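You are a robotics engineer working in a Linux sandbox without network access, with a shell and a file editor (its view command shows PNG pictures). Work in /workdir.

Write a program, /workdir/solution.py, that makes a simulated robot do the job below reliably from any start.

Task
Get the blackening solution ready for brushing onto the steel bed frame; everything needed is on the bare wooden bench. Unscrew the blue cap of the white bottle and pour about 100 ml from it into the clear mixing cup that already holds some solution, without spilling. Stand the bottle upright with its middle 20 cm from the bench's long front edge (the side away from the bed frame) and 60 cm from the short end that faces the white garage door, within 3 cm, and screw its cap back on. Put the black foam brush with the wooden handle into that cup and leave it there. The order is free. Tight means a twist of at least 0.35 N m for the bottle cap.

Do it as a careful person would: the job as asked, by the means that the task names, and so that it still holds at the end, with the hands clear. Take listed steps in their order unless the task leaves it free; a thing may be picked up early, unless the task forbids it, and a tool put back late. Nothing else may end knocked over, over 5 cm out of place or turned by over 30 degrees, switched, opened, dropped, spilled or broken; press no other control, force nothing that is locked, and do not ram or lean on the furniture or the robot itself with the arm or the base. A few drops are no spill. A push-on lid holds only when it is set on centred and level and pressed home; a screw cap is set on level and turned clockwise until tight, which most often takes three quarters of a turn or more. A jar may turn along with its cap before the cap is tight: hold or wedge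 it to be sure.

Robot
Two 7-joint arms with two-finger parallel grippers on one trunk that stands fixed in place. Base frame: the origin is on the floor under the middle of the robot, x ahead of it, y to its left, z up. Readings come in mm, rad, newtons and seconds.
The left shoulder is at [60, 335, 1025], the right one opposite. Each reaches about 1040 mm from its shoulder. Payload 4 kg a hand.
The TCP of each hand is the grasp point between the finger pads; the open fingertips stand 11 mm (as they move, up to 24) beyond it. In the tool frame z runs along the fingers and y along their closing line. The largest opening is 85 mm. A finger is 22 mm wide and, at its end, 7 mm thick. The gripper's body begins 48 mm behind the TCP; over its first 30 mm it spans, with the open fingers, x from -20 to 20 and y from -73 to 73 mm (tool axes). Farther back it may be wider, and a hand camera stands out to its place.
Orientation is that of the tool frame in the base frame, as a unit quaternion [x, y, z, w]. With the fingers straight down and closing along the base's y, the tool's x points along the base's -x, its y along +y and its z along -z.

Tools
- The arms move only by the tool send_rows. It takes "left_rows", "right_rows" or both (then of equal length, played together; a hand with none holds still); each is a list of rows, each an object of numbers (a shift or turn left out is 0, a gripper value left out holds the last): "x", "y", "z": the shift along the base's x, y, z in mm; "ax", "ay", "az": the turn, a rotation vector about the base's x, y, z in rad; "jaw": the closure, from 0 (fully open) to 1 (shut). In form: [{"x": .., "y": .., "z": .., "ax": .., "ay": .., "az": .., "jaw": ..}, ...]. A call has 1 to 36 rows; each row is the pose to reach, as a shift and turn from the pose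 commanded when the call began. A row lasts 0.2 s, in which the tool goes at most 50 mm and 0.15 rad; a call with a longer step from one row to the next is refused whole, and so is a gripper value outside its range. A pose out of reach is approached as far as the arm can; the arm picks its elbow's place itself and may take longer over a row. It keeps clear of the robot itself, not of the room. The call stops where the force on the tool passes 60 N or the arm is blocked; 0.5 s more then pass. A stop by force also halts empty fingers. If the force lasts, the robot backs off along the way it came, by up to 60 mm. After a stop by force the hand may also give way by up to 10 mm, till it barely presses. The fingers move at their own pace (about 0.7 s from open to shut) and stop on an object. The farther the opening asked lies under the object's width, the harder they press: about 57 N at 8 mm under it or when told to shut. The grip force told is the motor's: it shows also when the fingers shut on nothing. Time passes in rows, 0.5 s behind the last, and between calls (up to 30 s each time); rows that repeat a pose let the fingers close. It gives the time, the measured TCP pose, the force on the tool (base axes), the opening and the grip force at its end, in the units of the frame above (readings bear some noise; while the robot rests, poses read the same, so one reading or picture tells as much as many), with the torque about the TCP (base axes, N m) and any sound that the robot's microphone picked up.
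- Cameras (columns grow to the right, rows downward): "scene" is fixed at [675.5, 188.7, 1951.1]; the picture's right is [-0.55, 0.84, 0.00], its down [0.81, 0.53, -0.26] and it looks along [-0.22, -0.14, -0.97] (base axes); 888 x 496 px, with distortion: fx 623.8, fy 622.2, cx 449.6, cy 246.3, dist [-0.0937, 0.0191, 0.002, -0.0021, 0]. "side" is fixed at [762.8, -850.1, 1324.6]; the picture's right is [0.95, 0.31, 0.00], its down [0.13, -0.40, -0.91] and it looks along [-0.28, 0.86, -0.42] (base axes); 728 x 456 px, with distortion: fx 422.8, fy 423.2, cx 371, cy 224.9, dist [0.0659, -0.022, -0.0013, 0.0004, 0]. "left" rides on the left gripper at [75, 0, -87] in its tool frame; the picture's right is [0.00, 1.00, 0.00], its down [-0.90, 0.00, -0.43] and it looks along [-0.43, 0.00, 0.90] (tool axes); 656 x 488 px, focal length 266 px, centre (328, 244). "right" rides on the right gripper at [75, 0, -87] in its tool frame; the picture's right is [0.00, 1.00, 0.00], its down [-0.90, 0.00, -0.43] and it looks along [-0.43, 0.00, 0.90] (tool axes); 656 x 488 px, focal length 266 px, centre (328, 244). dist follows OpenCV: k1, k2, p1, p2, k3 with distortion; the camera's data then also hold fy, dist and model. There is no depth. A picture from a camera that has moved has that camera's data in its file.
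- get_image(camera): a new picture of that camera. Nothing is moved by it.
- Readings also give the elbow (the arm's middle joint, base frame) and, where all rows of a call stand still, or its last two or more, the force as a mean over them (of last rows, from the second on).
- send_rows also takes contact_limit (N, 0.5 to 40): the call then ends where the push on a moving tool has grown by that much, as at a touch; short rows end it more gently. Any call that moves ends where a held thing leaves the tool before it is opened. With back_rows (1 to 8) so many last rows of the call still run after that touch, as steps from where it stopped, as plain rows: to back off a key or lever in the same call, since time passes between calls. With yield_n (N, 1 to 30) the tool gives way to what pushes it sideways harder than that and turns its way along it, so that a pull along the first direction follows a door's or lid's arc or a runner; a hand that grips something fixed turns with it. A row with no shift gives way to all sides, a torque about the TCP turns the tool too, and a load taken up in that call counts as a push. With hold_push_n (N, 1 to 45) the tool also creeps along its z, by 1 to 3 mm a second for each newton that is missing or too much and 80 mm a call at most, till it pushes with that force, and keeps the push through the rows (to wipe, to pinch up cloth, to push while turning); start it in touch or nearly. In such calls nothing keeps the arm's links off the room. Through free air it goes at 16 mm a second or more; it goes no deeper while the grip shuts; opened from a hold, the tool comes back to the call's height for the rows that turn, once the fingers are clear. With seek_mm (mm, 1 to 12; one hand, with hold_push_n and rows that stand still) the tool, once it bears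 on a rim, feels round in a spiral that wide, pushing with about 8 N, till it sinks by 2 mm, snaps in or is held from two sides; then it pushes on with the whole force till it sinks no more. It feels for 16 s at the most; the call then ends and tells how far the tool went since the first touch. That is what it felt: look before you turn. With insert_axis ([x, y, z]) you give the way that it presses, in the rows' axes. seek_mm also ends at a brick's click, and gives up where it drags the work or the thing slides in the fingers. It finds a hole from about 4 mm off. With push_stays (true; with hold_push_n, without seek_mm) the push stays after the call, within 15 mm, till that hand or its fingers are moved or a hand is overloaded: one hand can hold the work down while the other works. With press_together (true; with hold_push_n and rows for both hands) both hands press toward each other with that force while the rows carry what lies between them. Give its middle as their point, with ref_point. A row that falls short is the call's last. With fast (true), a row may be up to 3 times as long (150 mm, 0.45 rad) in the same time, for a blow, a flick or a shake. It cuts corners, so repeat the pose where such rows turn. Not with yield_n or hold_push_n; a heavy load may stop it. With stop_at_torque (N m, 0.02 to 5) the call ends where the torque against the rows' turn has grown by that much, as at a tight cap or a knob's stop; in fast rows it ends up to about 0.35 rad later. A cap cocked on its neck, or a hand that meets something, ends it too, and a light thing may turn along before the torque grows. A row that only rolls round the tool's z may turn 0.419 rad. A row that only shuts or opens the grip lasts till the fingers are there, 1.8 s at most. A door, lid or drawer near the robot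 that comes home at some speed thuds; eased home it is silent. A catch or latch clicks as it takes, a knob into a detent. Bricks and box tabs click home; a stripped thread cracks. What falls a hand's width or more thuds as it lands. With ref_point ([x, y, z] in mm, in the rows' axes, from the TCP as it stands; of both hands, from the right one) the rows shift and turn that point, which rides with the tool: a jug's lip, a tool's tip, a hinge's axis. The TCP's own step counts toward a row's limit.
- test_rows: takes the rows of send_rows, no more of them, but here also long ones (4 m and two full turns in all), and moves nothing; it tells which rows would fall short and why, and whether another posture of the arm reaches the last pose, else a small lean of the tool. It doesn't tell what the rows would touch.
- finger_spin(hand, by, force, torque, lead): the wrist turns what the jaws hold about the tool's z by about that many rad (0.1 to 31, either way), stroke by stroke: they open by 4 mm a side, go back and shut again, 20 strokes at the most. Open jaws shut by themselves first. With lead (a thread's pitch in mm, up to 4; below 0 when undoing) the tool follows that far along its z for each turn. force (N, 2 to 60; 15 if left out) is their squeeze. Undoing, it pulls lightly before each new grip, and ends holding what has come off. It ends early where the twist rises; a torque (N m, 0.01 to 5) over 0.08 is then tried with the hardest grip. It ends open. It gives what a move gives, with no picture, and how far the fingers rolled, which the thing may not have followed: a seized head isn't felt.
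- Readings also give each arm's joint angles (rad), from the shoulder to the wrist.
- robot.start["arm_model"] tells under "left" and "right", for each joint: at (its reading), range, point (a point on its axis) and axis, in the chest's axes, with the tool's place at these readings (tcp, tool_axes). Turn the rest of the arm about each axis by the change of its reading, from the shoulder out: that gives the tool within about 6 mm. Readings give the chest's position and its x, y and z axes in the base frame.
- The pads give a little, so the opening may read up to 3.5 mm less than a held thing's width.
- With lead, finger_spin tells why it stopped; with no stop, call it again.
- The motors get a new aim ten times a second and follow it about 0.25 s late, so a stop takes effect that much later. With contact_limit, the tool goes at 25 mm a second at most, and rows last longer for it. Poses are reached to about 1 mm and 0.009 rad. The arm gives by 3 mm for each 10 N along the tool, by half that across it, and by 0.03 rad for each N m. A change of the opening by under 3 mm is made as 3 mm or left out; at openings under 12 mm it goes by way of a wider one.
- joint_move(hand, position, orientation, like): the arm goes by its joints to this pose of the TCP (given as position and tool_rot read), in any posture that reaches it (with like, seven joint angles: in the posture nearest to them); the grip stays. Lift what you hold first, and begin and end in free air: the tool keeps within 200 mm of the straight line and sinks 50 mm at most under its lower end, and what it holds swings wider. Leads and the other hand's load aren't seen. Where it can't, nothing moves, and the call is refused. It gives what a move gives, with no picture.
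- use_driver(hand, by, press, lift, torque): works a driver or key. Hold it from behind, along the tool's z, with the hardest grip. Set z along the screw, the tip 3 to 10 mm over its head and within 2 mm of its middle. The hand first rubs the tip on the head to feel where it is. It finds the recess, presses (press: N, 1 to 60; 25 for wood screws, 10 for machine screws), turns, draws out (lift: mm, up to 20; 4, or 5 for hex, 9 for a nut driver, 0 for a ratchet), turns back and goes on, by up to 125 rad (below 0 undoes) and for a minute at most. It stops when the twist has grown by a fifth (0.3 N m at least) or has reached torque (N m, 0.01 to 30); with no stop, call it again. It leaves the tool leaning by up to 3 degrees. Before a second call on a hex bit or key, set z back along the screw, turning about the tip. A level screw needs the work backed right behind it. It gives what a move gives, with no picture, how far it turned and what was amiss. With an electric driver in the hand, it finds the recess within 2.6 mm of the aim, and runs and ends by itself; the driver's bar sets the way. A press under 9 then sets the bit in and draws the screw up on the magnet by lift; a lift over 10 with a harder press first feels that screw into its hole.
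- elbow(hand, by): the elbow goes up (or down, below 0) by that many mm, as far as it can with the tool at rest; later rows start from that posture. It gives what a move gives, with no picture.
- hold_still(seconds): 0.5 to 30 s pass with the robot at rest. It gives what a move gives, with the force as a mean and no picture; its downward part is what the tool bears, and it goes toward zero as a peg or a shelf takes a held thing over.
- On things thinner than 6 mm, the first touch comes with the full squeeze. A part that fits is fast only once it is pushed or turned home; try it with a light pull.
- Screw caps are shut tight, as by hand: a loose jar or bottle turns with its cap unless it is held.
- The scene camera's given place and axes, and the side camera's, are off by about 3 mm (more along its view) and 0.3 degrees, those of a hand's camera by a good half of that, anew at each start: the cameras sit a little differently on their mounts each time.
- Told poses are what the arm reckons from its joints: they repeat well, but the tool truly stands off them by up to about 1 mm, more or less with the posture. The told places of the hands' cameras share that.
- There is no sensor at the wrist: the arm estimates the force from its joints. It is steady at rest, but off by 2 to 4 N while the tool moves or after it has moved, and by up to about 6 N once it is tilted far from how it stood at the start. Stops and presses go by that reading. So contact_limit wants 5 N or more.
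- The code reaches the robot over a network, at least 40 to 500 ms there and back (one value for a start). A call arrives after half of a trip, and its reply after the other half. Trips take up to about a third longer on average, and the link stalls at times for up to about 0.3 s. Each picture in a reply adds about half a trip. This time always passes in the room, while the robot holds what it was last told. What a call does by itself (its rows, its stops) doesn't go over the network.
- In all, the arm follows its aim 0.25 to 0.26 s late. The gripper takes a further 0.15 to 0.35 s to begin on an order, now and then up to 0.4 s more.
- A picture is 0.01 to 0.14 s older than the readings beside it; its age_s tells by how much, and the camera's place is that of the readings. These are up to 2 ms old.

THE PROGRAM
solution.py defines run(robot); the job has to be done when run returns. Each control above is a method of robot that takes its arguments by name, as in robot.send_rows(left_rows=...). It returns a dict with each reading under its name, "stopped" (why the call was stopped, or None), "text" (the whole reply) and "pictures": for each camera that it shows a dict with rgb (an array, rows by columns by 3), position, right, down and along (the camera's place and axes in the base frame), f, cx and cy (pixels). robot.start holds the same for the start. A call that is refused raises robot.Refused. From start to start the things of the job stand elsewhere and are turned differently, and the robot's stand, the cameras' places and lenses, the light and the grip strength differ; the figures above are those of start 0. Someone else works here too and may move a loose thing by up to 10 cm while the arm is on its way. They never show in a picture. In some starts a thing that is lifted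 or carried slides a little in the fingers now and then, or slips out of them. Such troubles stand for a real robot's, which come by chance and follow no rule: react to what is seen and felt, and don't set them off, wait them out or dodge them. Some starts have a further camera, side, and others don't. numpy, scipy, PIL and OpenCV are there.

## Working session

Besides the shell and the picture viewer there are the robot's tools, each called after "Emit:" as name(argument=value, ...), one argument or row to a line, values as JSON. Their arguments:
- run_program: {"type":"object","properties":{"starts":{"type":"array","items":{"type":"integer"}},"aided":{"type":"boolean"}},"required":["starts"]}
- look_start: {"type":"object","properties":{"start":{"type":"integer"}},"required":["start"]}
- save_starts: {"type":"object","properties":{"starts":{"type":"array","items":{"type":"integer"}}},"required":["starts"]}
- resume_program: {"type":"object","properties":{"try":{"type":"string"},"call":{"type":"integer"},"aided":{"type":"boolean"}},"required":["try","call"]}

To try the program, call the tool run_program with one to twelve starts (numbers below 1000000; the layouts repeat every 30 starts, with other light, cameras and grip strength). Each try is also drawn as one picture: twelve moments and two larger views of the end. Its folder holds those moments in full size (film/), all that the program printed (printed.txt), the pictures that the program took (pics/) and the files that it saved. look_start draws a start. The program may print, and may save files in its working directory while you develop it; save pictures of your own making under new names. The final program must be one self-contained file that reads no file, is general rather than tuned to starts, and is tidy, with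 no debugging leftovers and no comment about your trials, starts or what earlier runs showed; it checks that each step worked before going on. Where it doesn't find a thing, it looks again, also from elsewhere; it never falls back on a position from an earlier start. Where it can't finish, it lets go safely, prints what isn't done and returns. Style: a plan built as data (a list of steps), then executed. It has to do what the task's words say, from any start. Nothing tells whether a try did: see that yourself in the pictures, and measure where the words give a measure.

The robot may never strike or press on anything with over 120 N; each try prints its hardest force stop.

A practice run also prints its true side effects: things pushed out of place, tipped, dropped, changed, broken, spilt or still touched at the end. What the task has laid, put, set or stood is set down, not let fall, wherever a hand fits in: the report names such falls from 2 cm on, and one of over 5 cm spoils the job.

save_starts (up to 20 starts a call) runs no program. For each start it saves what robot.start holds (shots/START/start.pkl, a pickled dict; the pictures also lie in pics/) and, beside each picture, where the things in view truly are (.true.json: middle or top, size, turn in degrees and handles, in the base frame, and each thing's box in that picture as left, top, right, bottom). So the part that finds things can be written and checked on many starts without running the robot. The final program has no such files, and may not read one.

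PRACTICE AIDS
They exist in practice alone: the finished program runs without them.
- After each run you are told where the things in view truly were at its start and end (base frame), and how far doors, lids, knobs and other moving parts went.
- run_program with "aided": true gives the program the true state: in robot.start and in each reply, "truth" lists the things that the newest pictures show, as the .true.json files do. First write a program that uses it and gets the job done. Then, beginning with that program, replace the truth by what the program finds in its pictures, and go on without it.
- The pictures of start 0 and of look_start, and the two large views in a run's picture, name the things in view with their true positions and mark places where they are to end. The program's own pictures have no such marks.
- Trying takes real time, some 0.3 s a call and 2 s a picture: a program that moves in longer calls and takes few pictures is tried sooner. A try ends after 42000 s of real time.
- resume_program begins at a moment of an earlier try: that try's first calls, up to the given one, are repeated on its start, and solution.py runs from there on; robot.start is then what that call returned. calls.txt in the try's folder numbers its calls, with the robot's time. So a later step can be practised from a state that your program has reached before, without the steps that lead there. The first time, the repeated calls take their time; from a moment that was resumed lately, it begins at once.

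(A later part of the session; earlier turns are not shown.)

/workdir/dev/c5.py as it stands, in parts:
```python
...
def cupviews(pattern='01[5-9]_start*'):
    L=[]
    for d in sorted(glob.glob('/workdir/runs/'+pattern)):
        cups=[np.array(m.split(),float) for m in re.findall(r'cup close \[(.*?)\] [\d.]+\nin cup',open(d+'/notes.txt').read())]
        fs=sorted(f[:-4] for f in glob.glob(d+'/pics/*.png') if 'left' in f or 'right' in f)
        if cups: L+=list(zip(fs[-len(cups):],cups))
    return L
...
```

View /workdir/runs/027_start215/film.png

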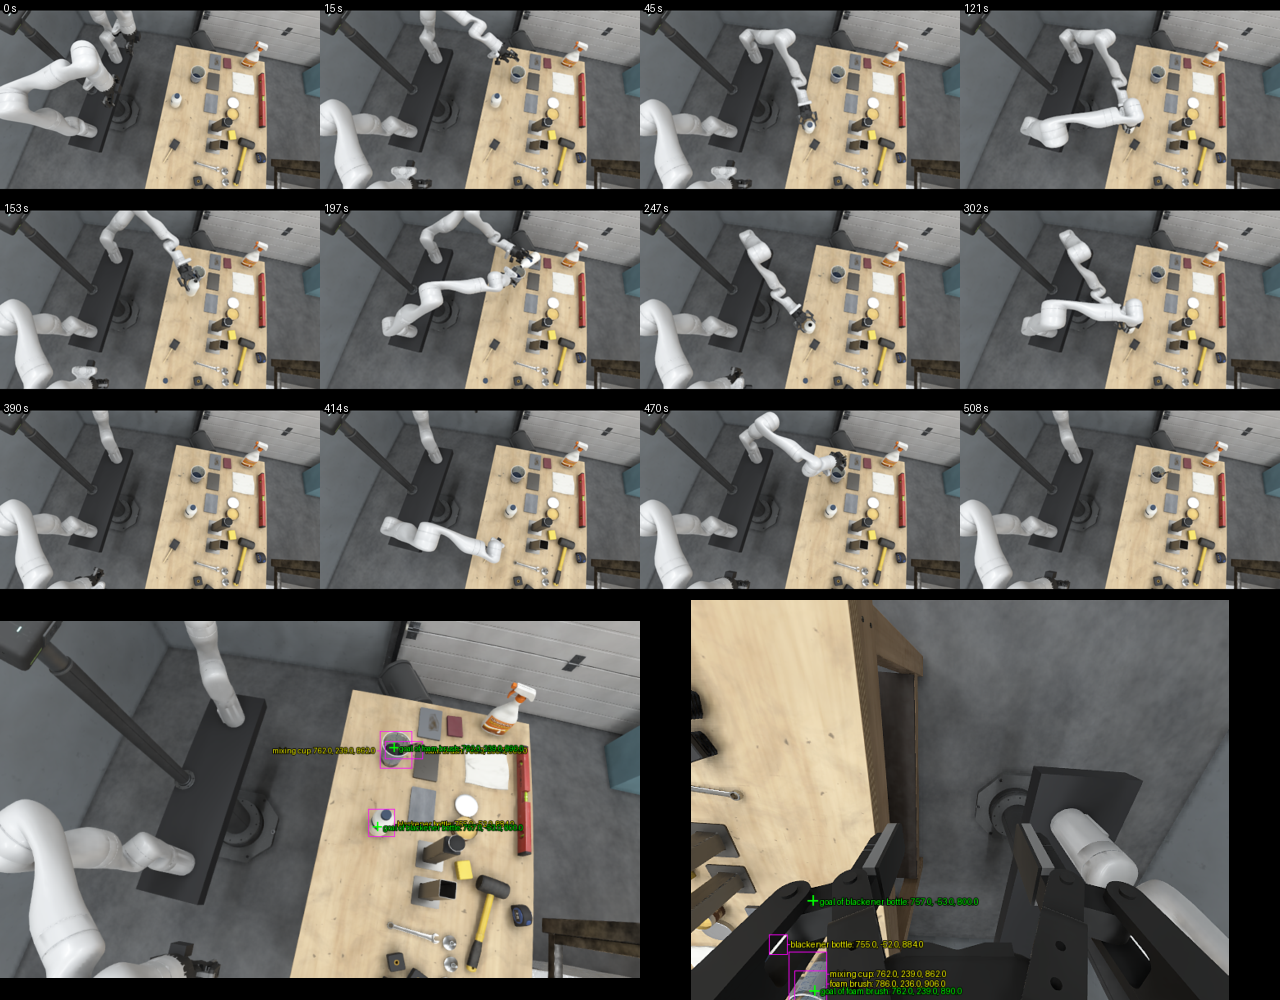

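```bash
cd /workdir && cat dev/mont.py; ls runs/027_start215/pics | grep png | tr '\n' ' '; echo; grep -n "finger_spin" runs/027_start215/calls.txt | cut -c1-260; sed -n 140,175p runs/027_start215/calls.txt | cut -c1-130
```

```text
import sys, cv2, numpy as np
def mont(files,out,cols=3,size=(656,488)):
    ims=[]
    for f in files:
        im=cv2.imread(f); s=min(size[0]/im.shape[1],size[1]/im.shape[0])
        im=cv2.resize(im,None,fx=s,fy=s,interpolation=cv2.INTER_AREA)
        c=np.zeros((size[1],size[0],3),np.uint8); c[:im.shape[0],:im.shape[1]]=im[:size[1],:size[0]]
        cv2.putText(c,f.split('/')[-1][:-4],(5,18),0,0.6,(0,255,255),2); ims.append(c)
    while len(ims)%cols: ims.append(np.zeros_like(ims[0]))
    cv2.imwrite(out,np.vstack([np.hstack(ims[i:i+cols]) for i in range(0,len(ims),cols)]))
if __name__=='__main__': mont(sys.argv[2:],'/workdir/pics/z.png',int(sys.argv[1]))
000_left.png 000_right.png 000_scene.png 000_side.png 001_scene.png 002_left.png 003_right.png 006_scene.png 012_left.png 014_left.png 017_left.png 019_left.png 020_scene.png 024_left.png 030_left.png 033_left.png 034_left.png 039_right.png 042_right.png 048_left.png 053_right.png 059_right.png 061_left.png 062_scene.png 067_left.png 072_left.png 073_right.png 075_left.png 076_right.png 078_right.png 080_right.png 082_right.png 084_right.png 086_right.png 089_right.png 091_right.png 093_right.png 095_right.png 097_right.png 099_right.png 102_left.png 103_right.png 106_left.png 107_right.png 111_left.png 112_right.png 114_left.png 115_scene.png 116_left.png 117_scene.png 124_left.png 130_left.png 132_left.png 133_scene.png 136_right.png 138_right.png 143_right.png 147_right.png 149_right.png 155_right.png 160_left.png 163_left.png 164_scene.png 167_left.png 172_left.png 177_scene.png 178_scene.png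 179_scene.png 180_scene.png 183_right.png 186_right.png 188_scene.png 196_scene.png 197_scene.png 201_left.png 204_left.png 206_scene.png 210_scene.png 211_left.png 213_left.png 214_scene.png 218_scene.png 223_scene.png 226_left.png 229_scene.png 
36:36 120.8 s finger_spin
133:133 350.8 s finger_spin
140 361.5 s get_image
141 365.5 s send_rows
142 368.2 s send_rows
143 368.5 s get_image
144 370.9 s send_rows
145 373.7 s send_rows
146 375.4 s send_rows
147 377.6 s send_rows
148 377.9 s get_image
149 380.4 s send_rows
150 384.9 s joint_move
151 389.3 s joint_move
152 389.6 s get_image
153 390.2 s get_image
154 393.4 s get_image
155 395.6 s get_image
156 400.9 s send_rows
157 404.7 s joint_move
158 405.0 s get_image
159 407.4 s send_rows
160 410.4 s send_rows
161 410.7 s get_image
162 413.4 s send_rows
163 413.7 s get_image
164 416.6 s send_rows
165 421.1 s send_rows
166 422.5 s send_rows
167 424.1 s send_rows
168 426.3 s send_rows
169 428.6 s send_rows
170 431.9 s joint_move
171 432.3 s get_image
172 434.4 s get_image
173 439.8 s send_rows
174 443.9 s joint_move
175 445.7 s send_rows
```

```bash
cd /workdir && cat > dev/ends.py <<'E'
"""ends.py RUN: cap before/after and the cup at the end, for each start of a run -> pics/caps.png, pics/cups.png"""
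import sys, glob, os, cv2, numpy as np
run=sys.argv[1]; caps=[]; cups=[]
def label(im,t):
    im=im.copy(); cv2.putText(im,t,(4,16),0,0.55,(0,255,255),2); return im
for d in sorted(glob.glob(f'/workdir/runs/{run}_start*')):
    s=d.split('start')[1]
    calls=[l.split() for l in open(d+'/calls.txt') if l.strip() and l.split()[0].isdigit()]
    calls=[c[3] for c in calls]
    pics=sorted(p for p in glob.glob(d+'/pics/*.png') if not os.path.basename(p).startswith('000'))
    idx=[i for i,c in enumerate(calls) if c=='get_image']
    assert len(idx)==len(pics),(d,len(idx),len(pics))
    spins=[i for i,c in enumerate(calls) if c=='finger_spin']
    before=[p for i,p in zip(idx,pics) if i<spins[0] and 'left' in p][-1]
    after=[p for i,p in zip(idx,pics) if i>spins[-1] and 'left' in p][0]
    crop=lambda p: cv2.imread(p)[0:200,248:408]
    caps.append(np.hstack([label(crop(before),s+' before'),label(crop(after),'after')]))
    last=[p for p in pics if 'scene' not in p][-1]
    cups.append(label(cv2.resize(cv2.imread(last)[0:300,103:553],(330,220),interpolation=cv2.INTER_AREA),s))
    print(s,len(spins),'spins',os.path.basename(before),os.path.basename(after),os.path.basename(last))
for name,ims in (('caps',caps),('cups',cups)):
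    while len(ims)%4: ims.append(np.zeros_like(ims[0]))
    cv2.imwrite(f'/workdir/pics/{name}.png',np.vstack([np.hstack(ims[i:i+4]) for i in range(0,len(ims),4)]))
E
python dev/ends.py 027
```

```text
210 2 spins 021_left.png 151_left.png 217_left.png
211 2 spins 033_left.png 169_left.png 218_left.png
212 2 spins 033_left.png 161_left.png 229_left.png
213 2 spins 033_left.png 170_left.png 235_left.png
214 2 spins 033_left.png 161_left.png 227_left.png
215 2 spins 034_left.png 160_left.png 226_left.png
216 2 spins 034_left.png 162_left.png 231_left.png
217 2 spins 024_left.png 152_left.png 221_left.png
218 2 spins 035_left.png 171_left.png 237_left.png
219 2 spins 022_left.png 159_left.png 226_left.png
220 2 spins 034_left.png 160_left.png 228_left.png
221 2 spins 033_left.png 163_left.png 232_left.png
```

View /workdir/pics/caps.png

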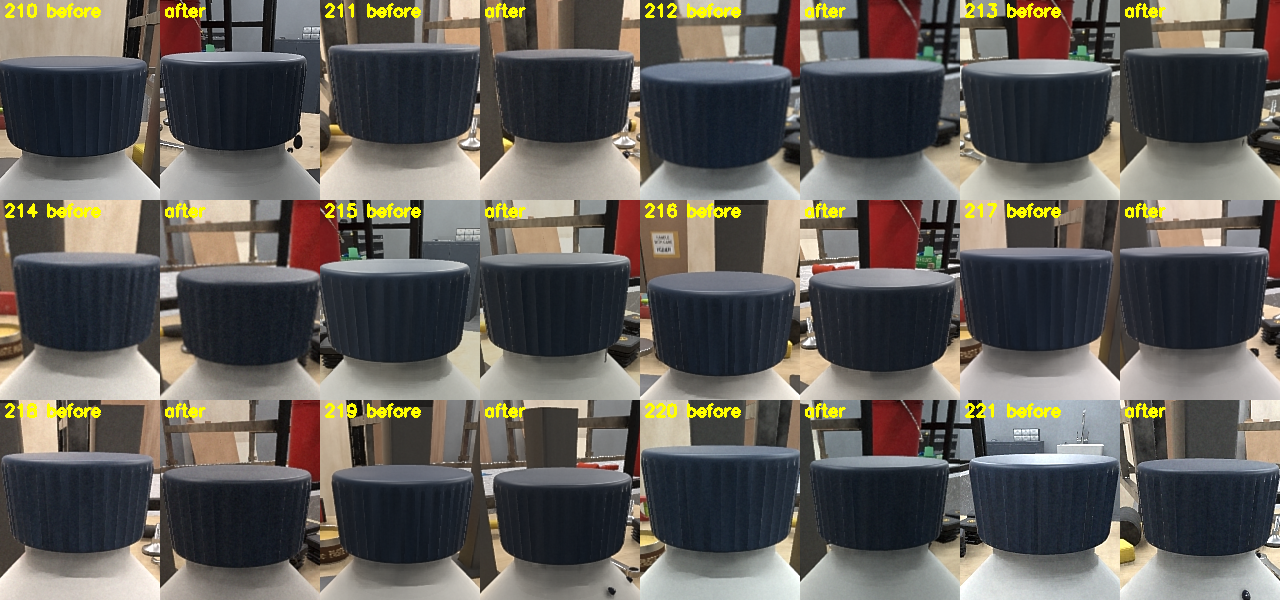

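View /workdir/pics/cups.png

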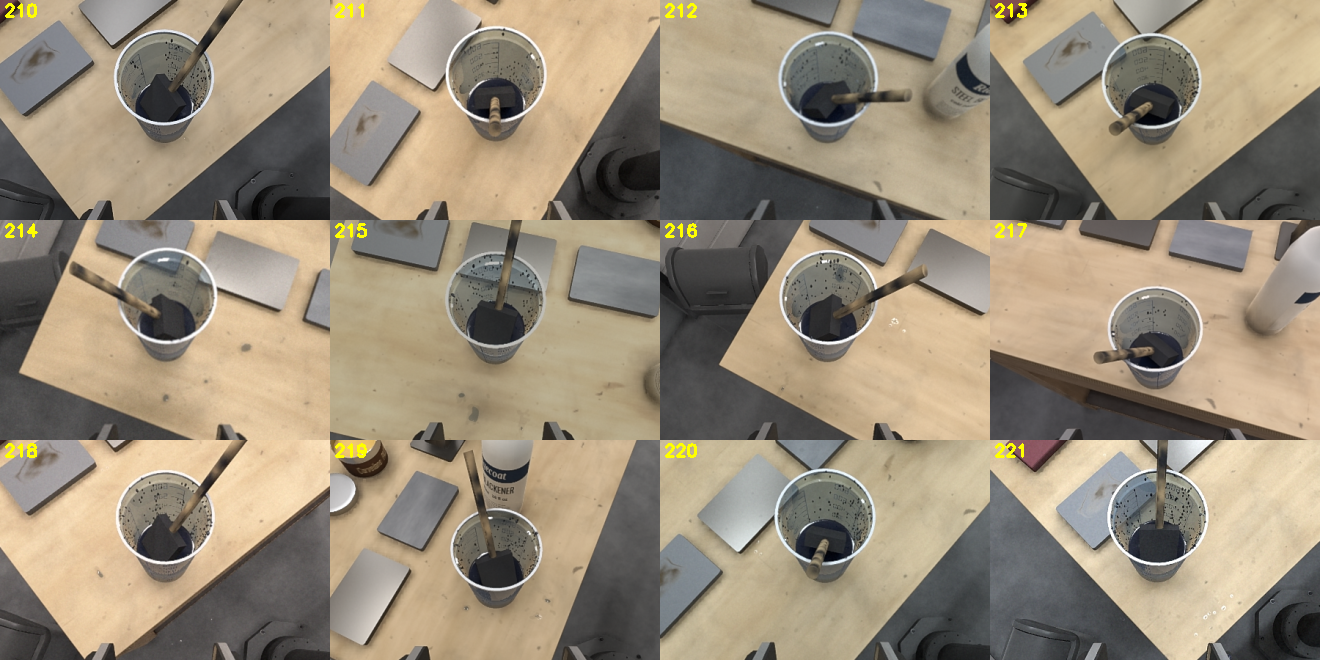

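Emit:
run_program(
  starts=[222,223,224,225,226,227,228,229,230,231,232,233],
)

```text
start 222: the program ran to its end; ended at 515 s after 205 calls; force stops 0; side effects: spilled 5 ml or g; picture: runs/028_start222/film.png
truly, at the start (base frame, mm): blackener bottle middle [757.0, 12.0, 884.0], turned 86.0 degrees; mixing cup middle [695.0, 415.0, 862.0], turned -42.0 degrees; bare bench top top [955.0, -115.0, 800.0], turned -90.0 degrees; foam brush middle [683.0, -314.0, 808.0], turned 177.0 degrees; bottle cap middle [757.0, 12.0, 963.0], turned 86.0 degrees
truly, at the end (base frame, mm): blackener bottle middle [758.0, -49.0, 884.0], turned 88.0 degrees; mixing cup middle [695.0, 415.0, 862.0], turned -42.0 degrees; bare bench top top [955.0, -115.0, 800.0], turned -90.0 degrees; foam brush middle [682.0, 436.0, 903.0], turned -56.0 degrees
truly, parts that move: degreaser spray trigger turns from 0 (shut) to 20 (open) degrees: -0 at the start, -0 to -0 on the way, -0 at the end
Poured about 103 ml.

start 223: the program ran to its end; ended at 535 s after 247 calls; force stops 0; side effects: none; picture: runs/028_start223/film.png
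truly, at the start (base frame, mm): blackener bottle middle [657.0, -63.0, 884.0], turned 1.0 degrees; mixing cup middle [609.0, 124.0, 862.0], turned -122.0 degrees; bare bench top top [905.0, -165.0, 800.0], turned -90.0 degrees; foam brush middle [659.0, -397.0, 808.0], turned 39.0 degrees; bottle cap middle [657.0, -63.0, 963.0], turned 1.0 degrees
truly, at the end (base frame, mm): blackener bottle middle [703.0, -103.0, 884.0], turned -19.0 degrees; mixing cup middle [609.0, 124.0, 862.0], turned -122.0 degrees; bare bench top top [905.0, -165.0, 800.0], turned -90.0 degrees; foam brush middle [629.0, 138.0, 904.0], turned -149.0 degrees
Trying to screw the cap back on: the right hand did not get there (out of reach).
Poured about 102 ml.

start 224: the program ran to its end; ended at 485 s after 192 calls; force stops 0; side effects: none; picture: runs/028_start224/film.png
truly, at the start (base frame, mm): blackener bottle middle [641.0, -106.0, 884.0], turned 71.0 degrees; mixing cup middle [609.0, 251.0, 862.0], turned -106.0 degrees; bare bench top top [905.0, -165.0, 800.0], turned -90.0 degrees; foam brush middle [661.0, -479.0, 808.0], turned -12.0 degrees; bottle cap middle [641.0, -106.0, 963.0], turned 71.0 degrees
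truly, at the end (base frame, mm): blackener bottle middle [707.0, -101.0, 884.0], turned 36.0 degrees; mixing cup middle [609.0, 251.0, 862.0], turned -106.0 degrees; bare bench top top [905.0, -165.0, 800.0], turned -90.0 degrees; foam brush middle [609.0, 227.0, 904.0], turned 85.0 degrees
truly, parts that move: degreaser spray trigger turns from 0 (shut) to 20 (open) degrees: -0 at the start, -0 to -0 on the way, -0 at the end
Poured about 98 ml.

start 225: the program ran to its end; ended at 460 s after 203 calls; force stops 0; side effects: none; picture: runs/028_start225/film.png
truly, at the start (base frame, mm): blackener bottle middle [605.0, 139.0, 884.0], turned 118.0 degrees; mixing cup middle [623.0, 325.0, 862.0], turned 176.0 degrees; bare bench top top [955.0, -65.0, 800.0], turned -90.0 degrees; foam brush middle [761.0, -222.0, 808.0], turned -89.0 degrees; bottle cap middle [605.0, 139.0, 963.0], turned 118.0 degrees
truly, at the end (base frame, mm): blackener bottle middle [755.0, 0.0, 884.0], turned 68.0 degrees; mixing cup middle [623.0, 325.0, 862.0], turned 176.0 degrees; bare bench top top [955.0, -65.0, 800.0], turned -90.0 degrees; foam brush middle [612.0, 348.0, 903.0], turned -62.0 degrees
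Poured about 100 ml.

start 226: the program ran to its end; ended at 596 s after 235 calls; force stops 0; side effects: none; picture: runs/028_start226/film.png
truly, at the start (base frame, mm): blackener bottle middle [683.0, -90.0, 884.0], turned -161.0 degrees; mixing cup middle [514.0, 256.0, 862.0], turned 129.0 degrees; bare bench top top [855.0, -115.0, 800.0], turned -90.0 degrees; foam brush middle [592.0, -467.0, 808.0], turned 76.0 degrees; bottle cap middle [683.0, -90.0, 963.0], turned -161.0 degrees; levelling foot middle [840.0, -145.0, 1017.0], turned -90.0 degrees; hammer-in insert middle [840.0, -145.0, 991.0], turned -90.0 degrees
truly, at the end (base frame, mm): blackener bottle middle [655.0, -45.0, 884.0], turned -159.0 degrees; mixing cup middle [514.0, 256.0, 862.0], turned 129.0 degrees; foam brush middle [520.0, 281.0, 904.0], turned -101.0 degrees
Trying to put the brush into the cup: the left hand did not get there (stopped in row 10 (left hand): the held thing left the tool; the commanded pose is now the measured one).
Poured about 107 ml.

start 227: the program ran to its end; ended at 922 s after 383 calls; force stops 0; side effects: foam brush on the floor; picture: runs/028_start227/film.png
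truly, at the start (base frame, mm): blackener bottle middle [699.0, -185.0, 884.0], turned -26.0 degrees; mixing cup middle [684.0, 109.0, 862.0], turned 158.0 degrees; bare bench top top [905.0, -115.0, 800.0], turned -90.0 degrees; foam brush middle [615.0, -409.0, 808.0], turned -126.0 degrees; bottle cap middle [699.0, -185.0, 963.0], turned -26.0 degrees
truly, at the end (base frame, mm): blackener bottle middle [705.0, -48.0, 884.0], turned 15.0 degrees; mixing cup middle [684.0, 109.0, 862.0], turned 158.0 degrees; bare bench top top [905.0, -115.0, 800.0], turned -90.0 degrees; foam brush middle [-101.0, 235.0, 8.0], turned 40.0 degrees
Trying to put the brush into the cup: the fingers have missed the handle.
Trying to put the brush into the cup: the left arm was stopped on its way (stopped (left hand): the held thing left the tool; the commanded pose is now the measured one).
Trying to put the brush into the cup: the brush is nowhere to be seen.
Trying to put the brush into the cup: the brush is nowhere to be seen.
Trying to put the brush into the cup: the brush is nowhere to be seen.
Trying to put the brush into the cup: the brush is nowhere to be seen.
Trying to put the brush into the cup: the brush is nowhere to be seen.
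Trying to put the brush into the cup: the brush is nowhere to be seen.
Poured about 115 ml.
Not done: put the brush into the cup.

start 228: the program ran to its end; ended at 469 s after 196 calls; force stops 0; side effects: none; picture: runs/028_start228/film.png
truly, at the start (base frame, mm): blackener bottle middle [697.0, 62.0, 884.0], turned 165.0 degrees; mixing cup middle [571.0, 69.0, 862.0], turned -150.0 degrees; foam brush middle [631.0, -195.0, 808.0], turned 29.0 degrees; bottle cap middle [697.0, 62.0, 963.0], turned 165.0 degrees; levelling foot middle [860.0, -120.0, 1017.0], turned -90.0 degrees
truly, at the end (base frame, mm): blackener bottle middle [704.0, -54.0, 884.0], turned -68.0 degrees; mixing cup middle [571.0, 69.0, 862.0], turned -150.0 degrees; bare bench top top [905.0, -115.0, 800.0], turned -90.0 degrees; foam brush middle [587.0, 51.0, 904.0], turned 135.0 degrees
truly, parts that move: degreaser spray trigger turns from 0 (shut) to 20 (open) degrees: -0 at the start, -0 to -0 on the way, -0 at the end
Poured about 95 ml.

start 229: the program ran to its end; ended at 410 s after 174 calls; force stops 0; side effects: none; picture: runs/028_start229/film.png
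truly, at the start (base frame, mm): blackener bottle middle [680.0, -247.0, 884.0], turned -14.0 degrees; mixing cup middle [600.0, 38.0, 862.0], turned 152.0 degrees; bare bench top top [855.0, -165.0, 800.0], turned -90.0 degrees; foam brush middle [521.0, -532.0, 808.0], turned 45.0 degrees; bottle cap middle [680.0, -247.0, 963.0], turned -14.0 degrees
truly, at the end (base frame, mm): blackener bottle middle [661.0, -96.0, 884.0], turned 52.0 degrees; mixing cup middle [600.0, 38.0, 862.0], turned 152.0 degrees; bare bench top top [855.0, -165.0, 800.0], turned -90.0 degrees; foam brush middle [578.0, 51.0, 903.0], turned -30.0 degrees
truly, parts that move: degreaser spray trigger turns from 0 (shut) to 20 (open) degrees: -0 at the start, -0 to -0 on the way, -0 at the end
Poured about 102 ml.

start 230: the program ran to its end; ended at 430 s after 196 calls; force stops 0; side effects: none; picture: runs/028_start230/film.png
truly, at the start (base frame, mm): blackener bottle middle [601.0, 88.0, 884.0], turned -129.0 degrees; mixing cup middle [560.0, 345.0, 862.0], turned 73.0 degrees; bare bench top top [905.0, -65.0, 800.0], turned -90.0 degrees; foam brush middle [608.0, -209.0, 808.0], turned -42.0 degrees; bottle cap middle [601.0, 88.0, 963.0], turned -129.0 degrees
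truly, at the end (base frame, mm): blackener bottle middle [701.0, 2.0, 884.0], turned 172.0 degrees; mixing cup middle [560.0, 345.0, 862.0], turned 72.0 degrees; bare bench top top [905.0, -65.0, 800.0], turned -90.0 degrees; foam brush middle [548.0, 324.0, 905.0], turned 60.0 degrees
Poured about 102 ml.

start 231: the program ran to its end; ended at 463 s after 210 calls; force stops 0; side effects: none; picture: runs/028_start231/film.png
truly, at the start (base frame, mm): blackener bottle middle [551.0, 78.0, 884.0], turned -56.0 degrees; mixing cup middle [611.0, 259.0, 862.0], turned -104.0 degrees; bare bench top top [905.0, -65.0, 800.0], turned -90.0 degrees; foam brush middle [625.0, -318.0, 808.0], turned 48.0 degrees; bottle cap middle [551.0, 78.0, 963.0], turned -56.0 degrees
truly, at the end (base frame, mm): blackener bottle middle [706.0, -4.0, 884.0], turned -79.0 degrees; mixing cup middle [611.0, 259.0, 862.0], turned -104.0 degrees; bare bench top top [905.0, -65.0, 800.0], turned -90.0 degrees; foam brush middle [609.0, 235.0, 905.0], turned 86.0 degrees
Poured about 105 ml.

start 232: the program ran to its end; ended at 475 s after 194 calls; force stops 0; side effects: none; picture: runs/028_start232/film.png
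truly, at the start (base frame, mm): blackener bottle middle [622.0, 34.0, 884.0], turned 164.0 degrees; mixing cup middle [690.0, 307.0, 862.0], turned -24.0 degrees; bare bench top top [905.0, -165.0, 800.0], turned -90.0 degrees; foam brush middle [550.0, -328.0, 808.0], turned -108.0 degrees; bottle cap middle [622.0, 34.0, 963.0], turned 164.0 degrees
truly, at the end (base frame, mm): blackener bottle middle [709.0, -100.0, 884.0], turned -168.0 degrees; mixing cup middle [690.0, 307.0, 862.0], turned -24.0 degrees; bare bench top top [905.0, -165.0, 800.0], turned -90.0 degrees; foam brush middle [676.0, 286.0, 903.0], turned 60.0 degrees
truly, parts that move: degreaser spray trigger turns from 0 (shut) to 20 (open) degrees: -0 at the start, -0 to -0 on the way, -0 at the end
Poured about 102 ml.

start 233: the program ran to its end; ended at 534 s after 241 calls; force stops 0; side effects: none; picture: runs/028_start233/film.png
truly, at the start (base frame, mm): blackener bottle middle [601.0, 207.0, 884.0], turned 91.0 degrees; mixing cup middle [715.0, 102.0, 862.0], turned -102.0 degrees; bare bench top top [955.0, -115.0, 800.0], turned -90.0 degrees; foam brush middle [596.0, 14.0, 808.0], turned -103.0 degrees; bottle cap middle [601.0, 207.0, 963.0], turned 91.0 degrees
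truly, at the end (base frame, mm): blackener bottle middle [751.0, -61.0, 884.0], turned 175.0 degrees; mixing cup middle [715.0, 102.0, 862.0], turned -102.0 degrees; foam brush middle [738.0, 113.0, 906.0], turned -154.0 degrees
Trying to put the brush into the cup: the brush has swung too far between the fingers.
Poured about 115 ml.
```

```bash
cd /workdir
ls runs/028_start222/pics | grep png | tr '\n' ' '; echo; sed -n 50,115p runs/028_start222/calls.txt | cut -c1-100 | paste - - - ; echo ======; ls runs/028_start227/pics | grep png | tr '\n' ' '; echo; sed -n 140,235p runs/028_start227/calls.txt | cut -c1-100 | paste - - -
```

```text
000_left.png 000_right.png 000_scene.png 000_side.png 001_scene.png 002_left.png 003_right.png 006_scene.png 012_left.png 014_left.png 017_left.png 019_left.png 020_scene.png 024_left.png 030_left.png 033_left.png 034_left.png 039_right.png 042_right.png 048_left.png 053_right.png 059_right.png 061_left.png 062_scene.png 067_left.png 073_left.png 074_right.png 077_left.png 078_right.png 079_right.png 081_right.png 083_right.png 085_right.png 088_right.png 090_right.png 092_right.png 094_right.png 096_right.png 098_right.png 101_right.png 103_left.png 104_right.png 108_left.png 109_right.png 112_left.png 113_right.png 116_left.png 117_scene.png 118_left.png 119_scene.png 127_left.png 133_left.png 135_left.png 136_scene.png 139_right.png 141_right.png 146_right.png 150_right.png 152_right.png 157_right.png 162_left.png 165_left.png 166_scene.png 169_left.png 174_left.png 179_scene.png 180_scene.png 181_scene.png 182_scene.png 185_right.png 188_right.png 190_scene.png 198_scene.png 199_scene.png 203_left.png 206_left.png 208_scene.png 212_scene.png 213_left.png 215_left.png 216_scene.png 220_scene.png 225_scene.png 228_left.png 230_scene.png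 
50 143.7 s get_image	51 149.1 s send_rows	52 153.2 s send_rows
53 158.0 s send_rows	54 158.3 s get_image	55 160.7 s send_rows
56 165.2 s joint_move	57 169.7 s joint_move	58 171.1 s send_rows
59 171.4 s get_image	60 172.9 s get_image	61 178.2 s send_rows
62 178.5 s get_image	63 180.1 s get_image	64 180.7 s get_image
65 182.5 s send_rows	66 182.9 s get_image	67 184.5 s send_rows
68 184.9 s get_image	69 186.5 s send_rows	70 186.9 s get_image
71 188.3 s send_rows	72 188.6 s get_image	73 190.1 s send_rows
74 190.5 s get_image	75 191.9 s send_rows	76 192.3 s get_image
77 193.8 s send_rows	78 194.1 s get_image	79 195.5 s send_rows
80 195.9 s get_image	81 197.3 s send_rows	82 197.7 s get_image
83 199.1 s send_rows	84 199.5 s get_image	85 202.1 s hold_still
86 202.5 s get_image	87 204.0 s get_image	88 208.2 s send_rows
89 210.7 s hold_still	90 211.0 s get_image	91 212.4 s get_image
92 214.5 s send_rows	93 217.9 s hold_still	94 218.2 s get_image
95 219.8 s get_image	96 223.7 s send_rows	97 224.0 s get_image
98 225.5 s get_image	99 226.1 s get_image	100 227.6 s get_image
101 230.7 s send_rows	102 233.7 s joint_move	103 236.6 s joint_move
104 238.5 s send_rows	105 242.6 s send_rows	106 247.4 s send_rows
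107 247.8 s get_image	108 251.9 s send_rows	109 255.5 s send_rows
110 257.6 s send_rows	111 258.8 s send_rows	112 259.1 s get_image
113 262.3 s send_rows	114 262.7 s get_image	115 264.1 s get_image
======
000_left.png 000_right.png 000_scene.png 000_side.png 001_scene.png 002_left.png 003_right.png 006_scene.png 011_left.png 013_left.png 016_left.png 018_left.png 019_scene.png 022_left.png 029_left.png 031_left.png 032_left.png 038_right.png 040_right.png 047_left.png 052_right.png 058_right.png 060_left.png 061_scene.png 065_left.png 070_left.png 071_right.png 073_left.png 074_right.png 076_right.png 078_right.png 080_right.png 082_right.png 084_right.png 086_right.png 088_right.png 091_right.png 093_right.png 095_right.png 097_right.png 099_right.png 101_right.png 103_right.png 106_left.png 107_right.png 110_left.png 111_right.png 115_left.png 116_right.png 118_left.png 119_scene.png 120_left.png 121_scene.png 127_left.png 132_left.png 135_left.png 136_scene.png 139_right.png 141_right.png 146_right.png 150_right.png 153_right.png 158_right.png 163_left.png 166_left.png 167_scene.png 170_left.png 175_left.png 180_scene.png 181_scene.png 182_scene.png 183_scene.png 186_right.png 189_right.png 192_scene.png 200_scene.png 201_scene.png 205_left.png 208_left.png 210_scene.png 215_scene.png 217_scene.png 220_left.png 225_right.png 229_scene.png 230_scene.png 231_scene.png 233_left.png 237_left.png 242_right.png 246_right.png 249_side.png 250_scene.png 251_scene.png 254_left.png 259_right.png 263_scene.png 264_scene.png 265_scene.png 267_left.png 271_left.png 275_right.png 280_right.png 283_side.png 284_scene.png 285_scene.png 288_left.png 293_right.png 296_scene.png 297_scene.png 298_scene.png 300_left.png 304_left.png 308_right.png 313_right.png 316_side.png 317_scene.png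 318_scene.png 321_left.png 326_right.png 329_scene.png 330_scene.png 331_scene.png 333_left.png 337_left.png 341_right.png 346_right.png 349_side.png 350_scene.png 351_scene.png 354_left.png 359_right.png 362_scene.png 363_scene.png 364_scene.png 366_left.png 370_left.png 374_right.png 378_right.png 382_side.png 383_scene.png 384_scene.png 387_left.png 392_right.png 395_scene.png 396_scene.png 397_scene.png 399_left.png 403_left.png 407_right.png 411_right.png 415_side.png 416_scene.png 
140 323.5 s get_image	141 325.2 s send_rows	142 328.4 s joint_move
143 328.5 s get_image	144 329.7 s get_image	145 332.6 s send_rows
146 335.6 s send_rows	147 335.7 s get_image	148 337.8 s send_rows
149 340.4 s send_rows	150 342.2 s send_rows	151 344.4 s send_rows
152 344.5 s get_image	153 346.8 s send_rows	154 351.8 s joint_move
155 357.0 s joint_move	156 357.1 s get_image	157 357.5 s get_image
158 360.7 s get_image	159 362.6 s get_image	160 368.2 s send_rows
161 376.6 s joint_move	162 376.7 s get_image	163 378.6 s send_rows
164 381.6 s send_rows	165 381.7 s get_image	166 383.9 s send_rows
167 384.0 s get_image	168 385.9 s send_rows	169 389.1 s send_rows
170 390.3 s send_rows	171 391.9 s send_rows	172 394.1 s send_rows
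173 396.2 s send_rows	174 398.8 s joint_move	175 398.9 s get_image
176 400.7 s get_image	177 405.9 s send_rows	178 410.1 s joint_move
179 411.8 s send_rows	180 411.8 s get_image	181 414.0 s send_rows
182 416.8 s send_rows	183 416.9 s get_image	184 418.9 s send_rows
185 418.9 s get_image	186 421.6 s send_rows	187 424.3 s joint_move
188 426.1 s joint_move	189 428.3 s send_rows	190 428.4 s get_image
191 430.4 s joint_move	192 430.5 s get_image	193 438.0 s joint_move
194 439.2 s send_rows	195 439.3 s get_image	196 440.8 s send_rows
197 443.9 s joint_move	198 450.0 s joint_move	199 451.4 s send_rows
200 451.5 s get_image	201 452.9 s send_rows	202 456.2 s joint_move
203 456.4 s get_image	204 458.3 s get_image	205 461.1 s get_image
206 469.4 s joint_move	207 469.5 s get_image	208 473.8 s joint_move
209 476.4 s joint_move	210 479.0 s joint_move	211 479.1 s get_image
212 484.2 s joint_move	213 486.7 s joint_move	214 489.9 s joint_move
215 490.0 s get_image	216 495.1 s joint_move	217 498.4 s joint_move
218 500.8 s joint_move	219 500.9 s get_image	220 506.9 s joint_move
221 509.4 s joint_move	222 509.6 s get_image	223 512.3 s get_image
224 512.7 s get_image	225 522.7 s joint_move	226 523.9 s send_rows
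227 524.0 s get_image	228 525.4 s send_rows	229 527.9 s joint_move
230 533.8 s joint_move	231 535.0 s send_rows	232 535.1 s get_image
233 536.6 s send_rows	234 539.9 s joint_move	235 540.1 s get_image
```

View /workdir/runs/028_start227/film.png

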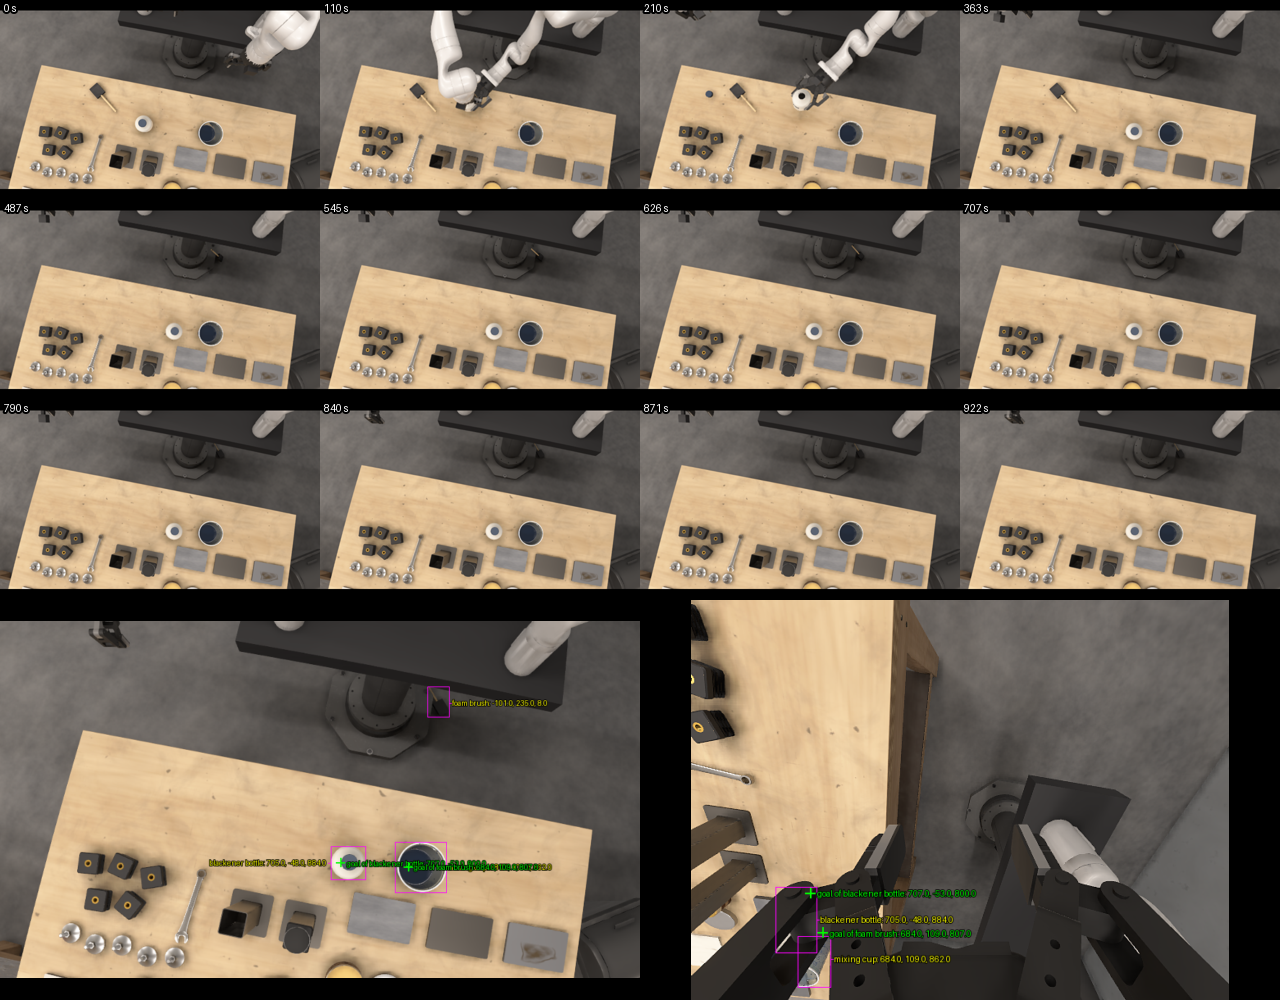

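View /workdir/runs/028_start222/film.png

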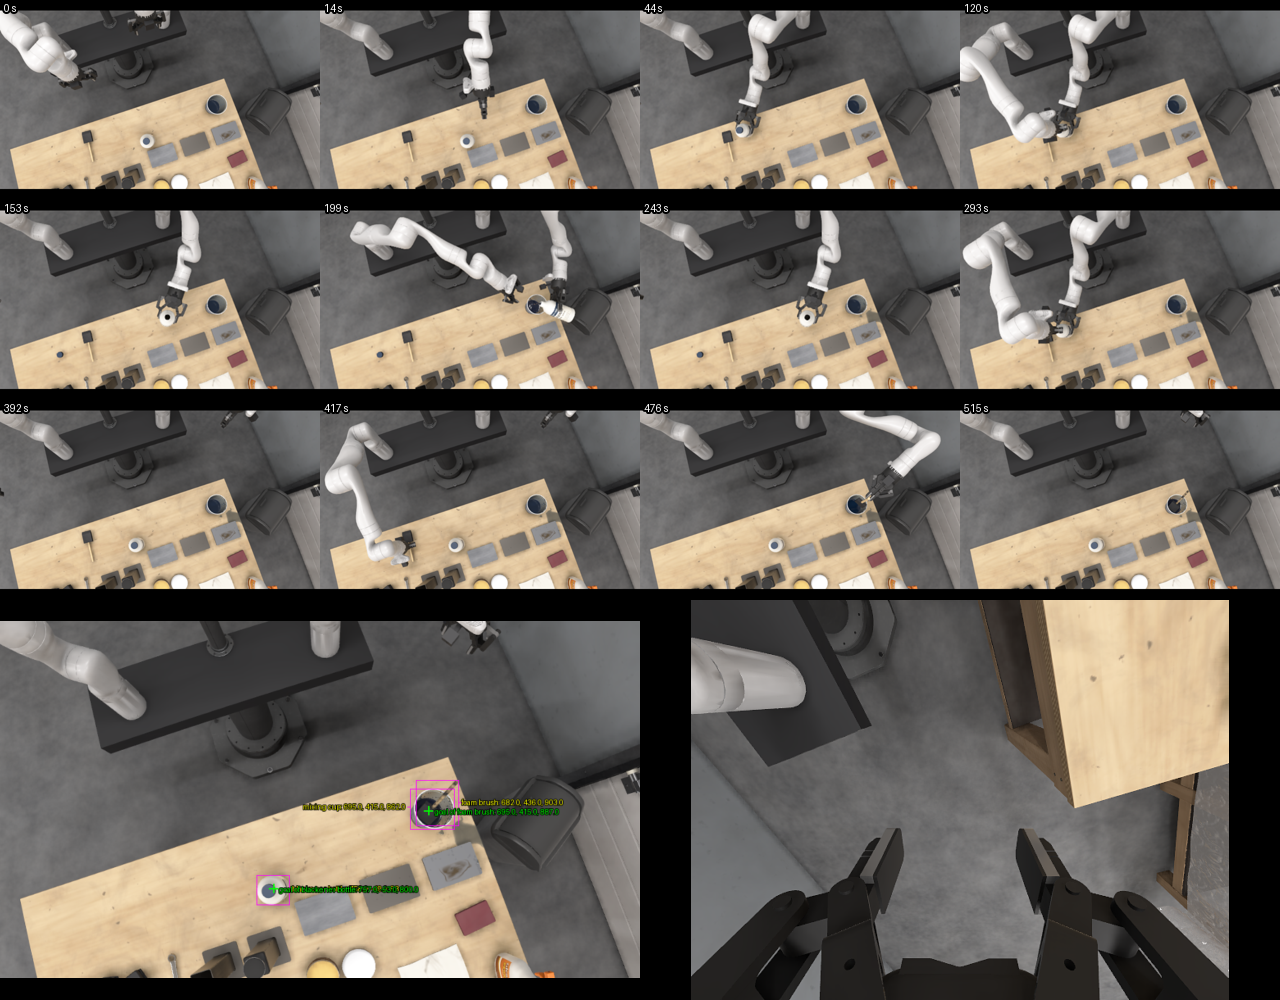

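```bash
cd /workdir/runs/028_start222/pics && python ../../../dev/mont.py 3 074_right.png 078_right.png 081_right.png 085_right.png 088_right.png 090_right.png 092_right.png 094_right.png 096_right.png && cp /workdir/pics/z.png /workdir/pics/z222a.png && python ../../../dev/mont.py 3 098_right.png 101_right.png 104_right.png 109_right.png 113_right.png 073_left.png 077_left.png 103_left.png 112_left.png && cp /workdir/pics/z.png /workdir/pics/z222b.png; cd ../../028_start227/pics && python ../../../dev/mont.py 3 200_scene.png 201_scene.png 205_left.png 208_left.png 210_scene.png 215_scene.png 217_scene.png 220_left.png 186_right.png && cp /workdir/pics/z.png /workdir/pics/z227.png
```

```text
(no output)
```

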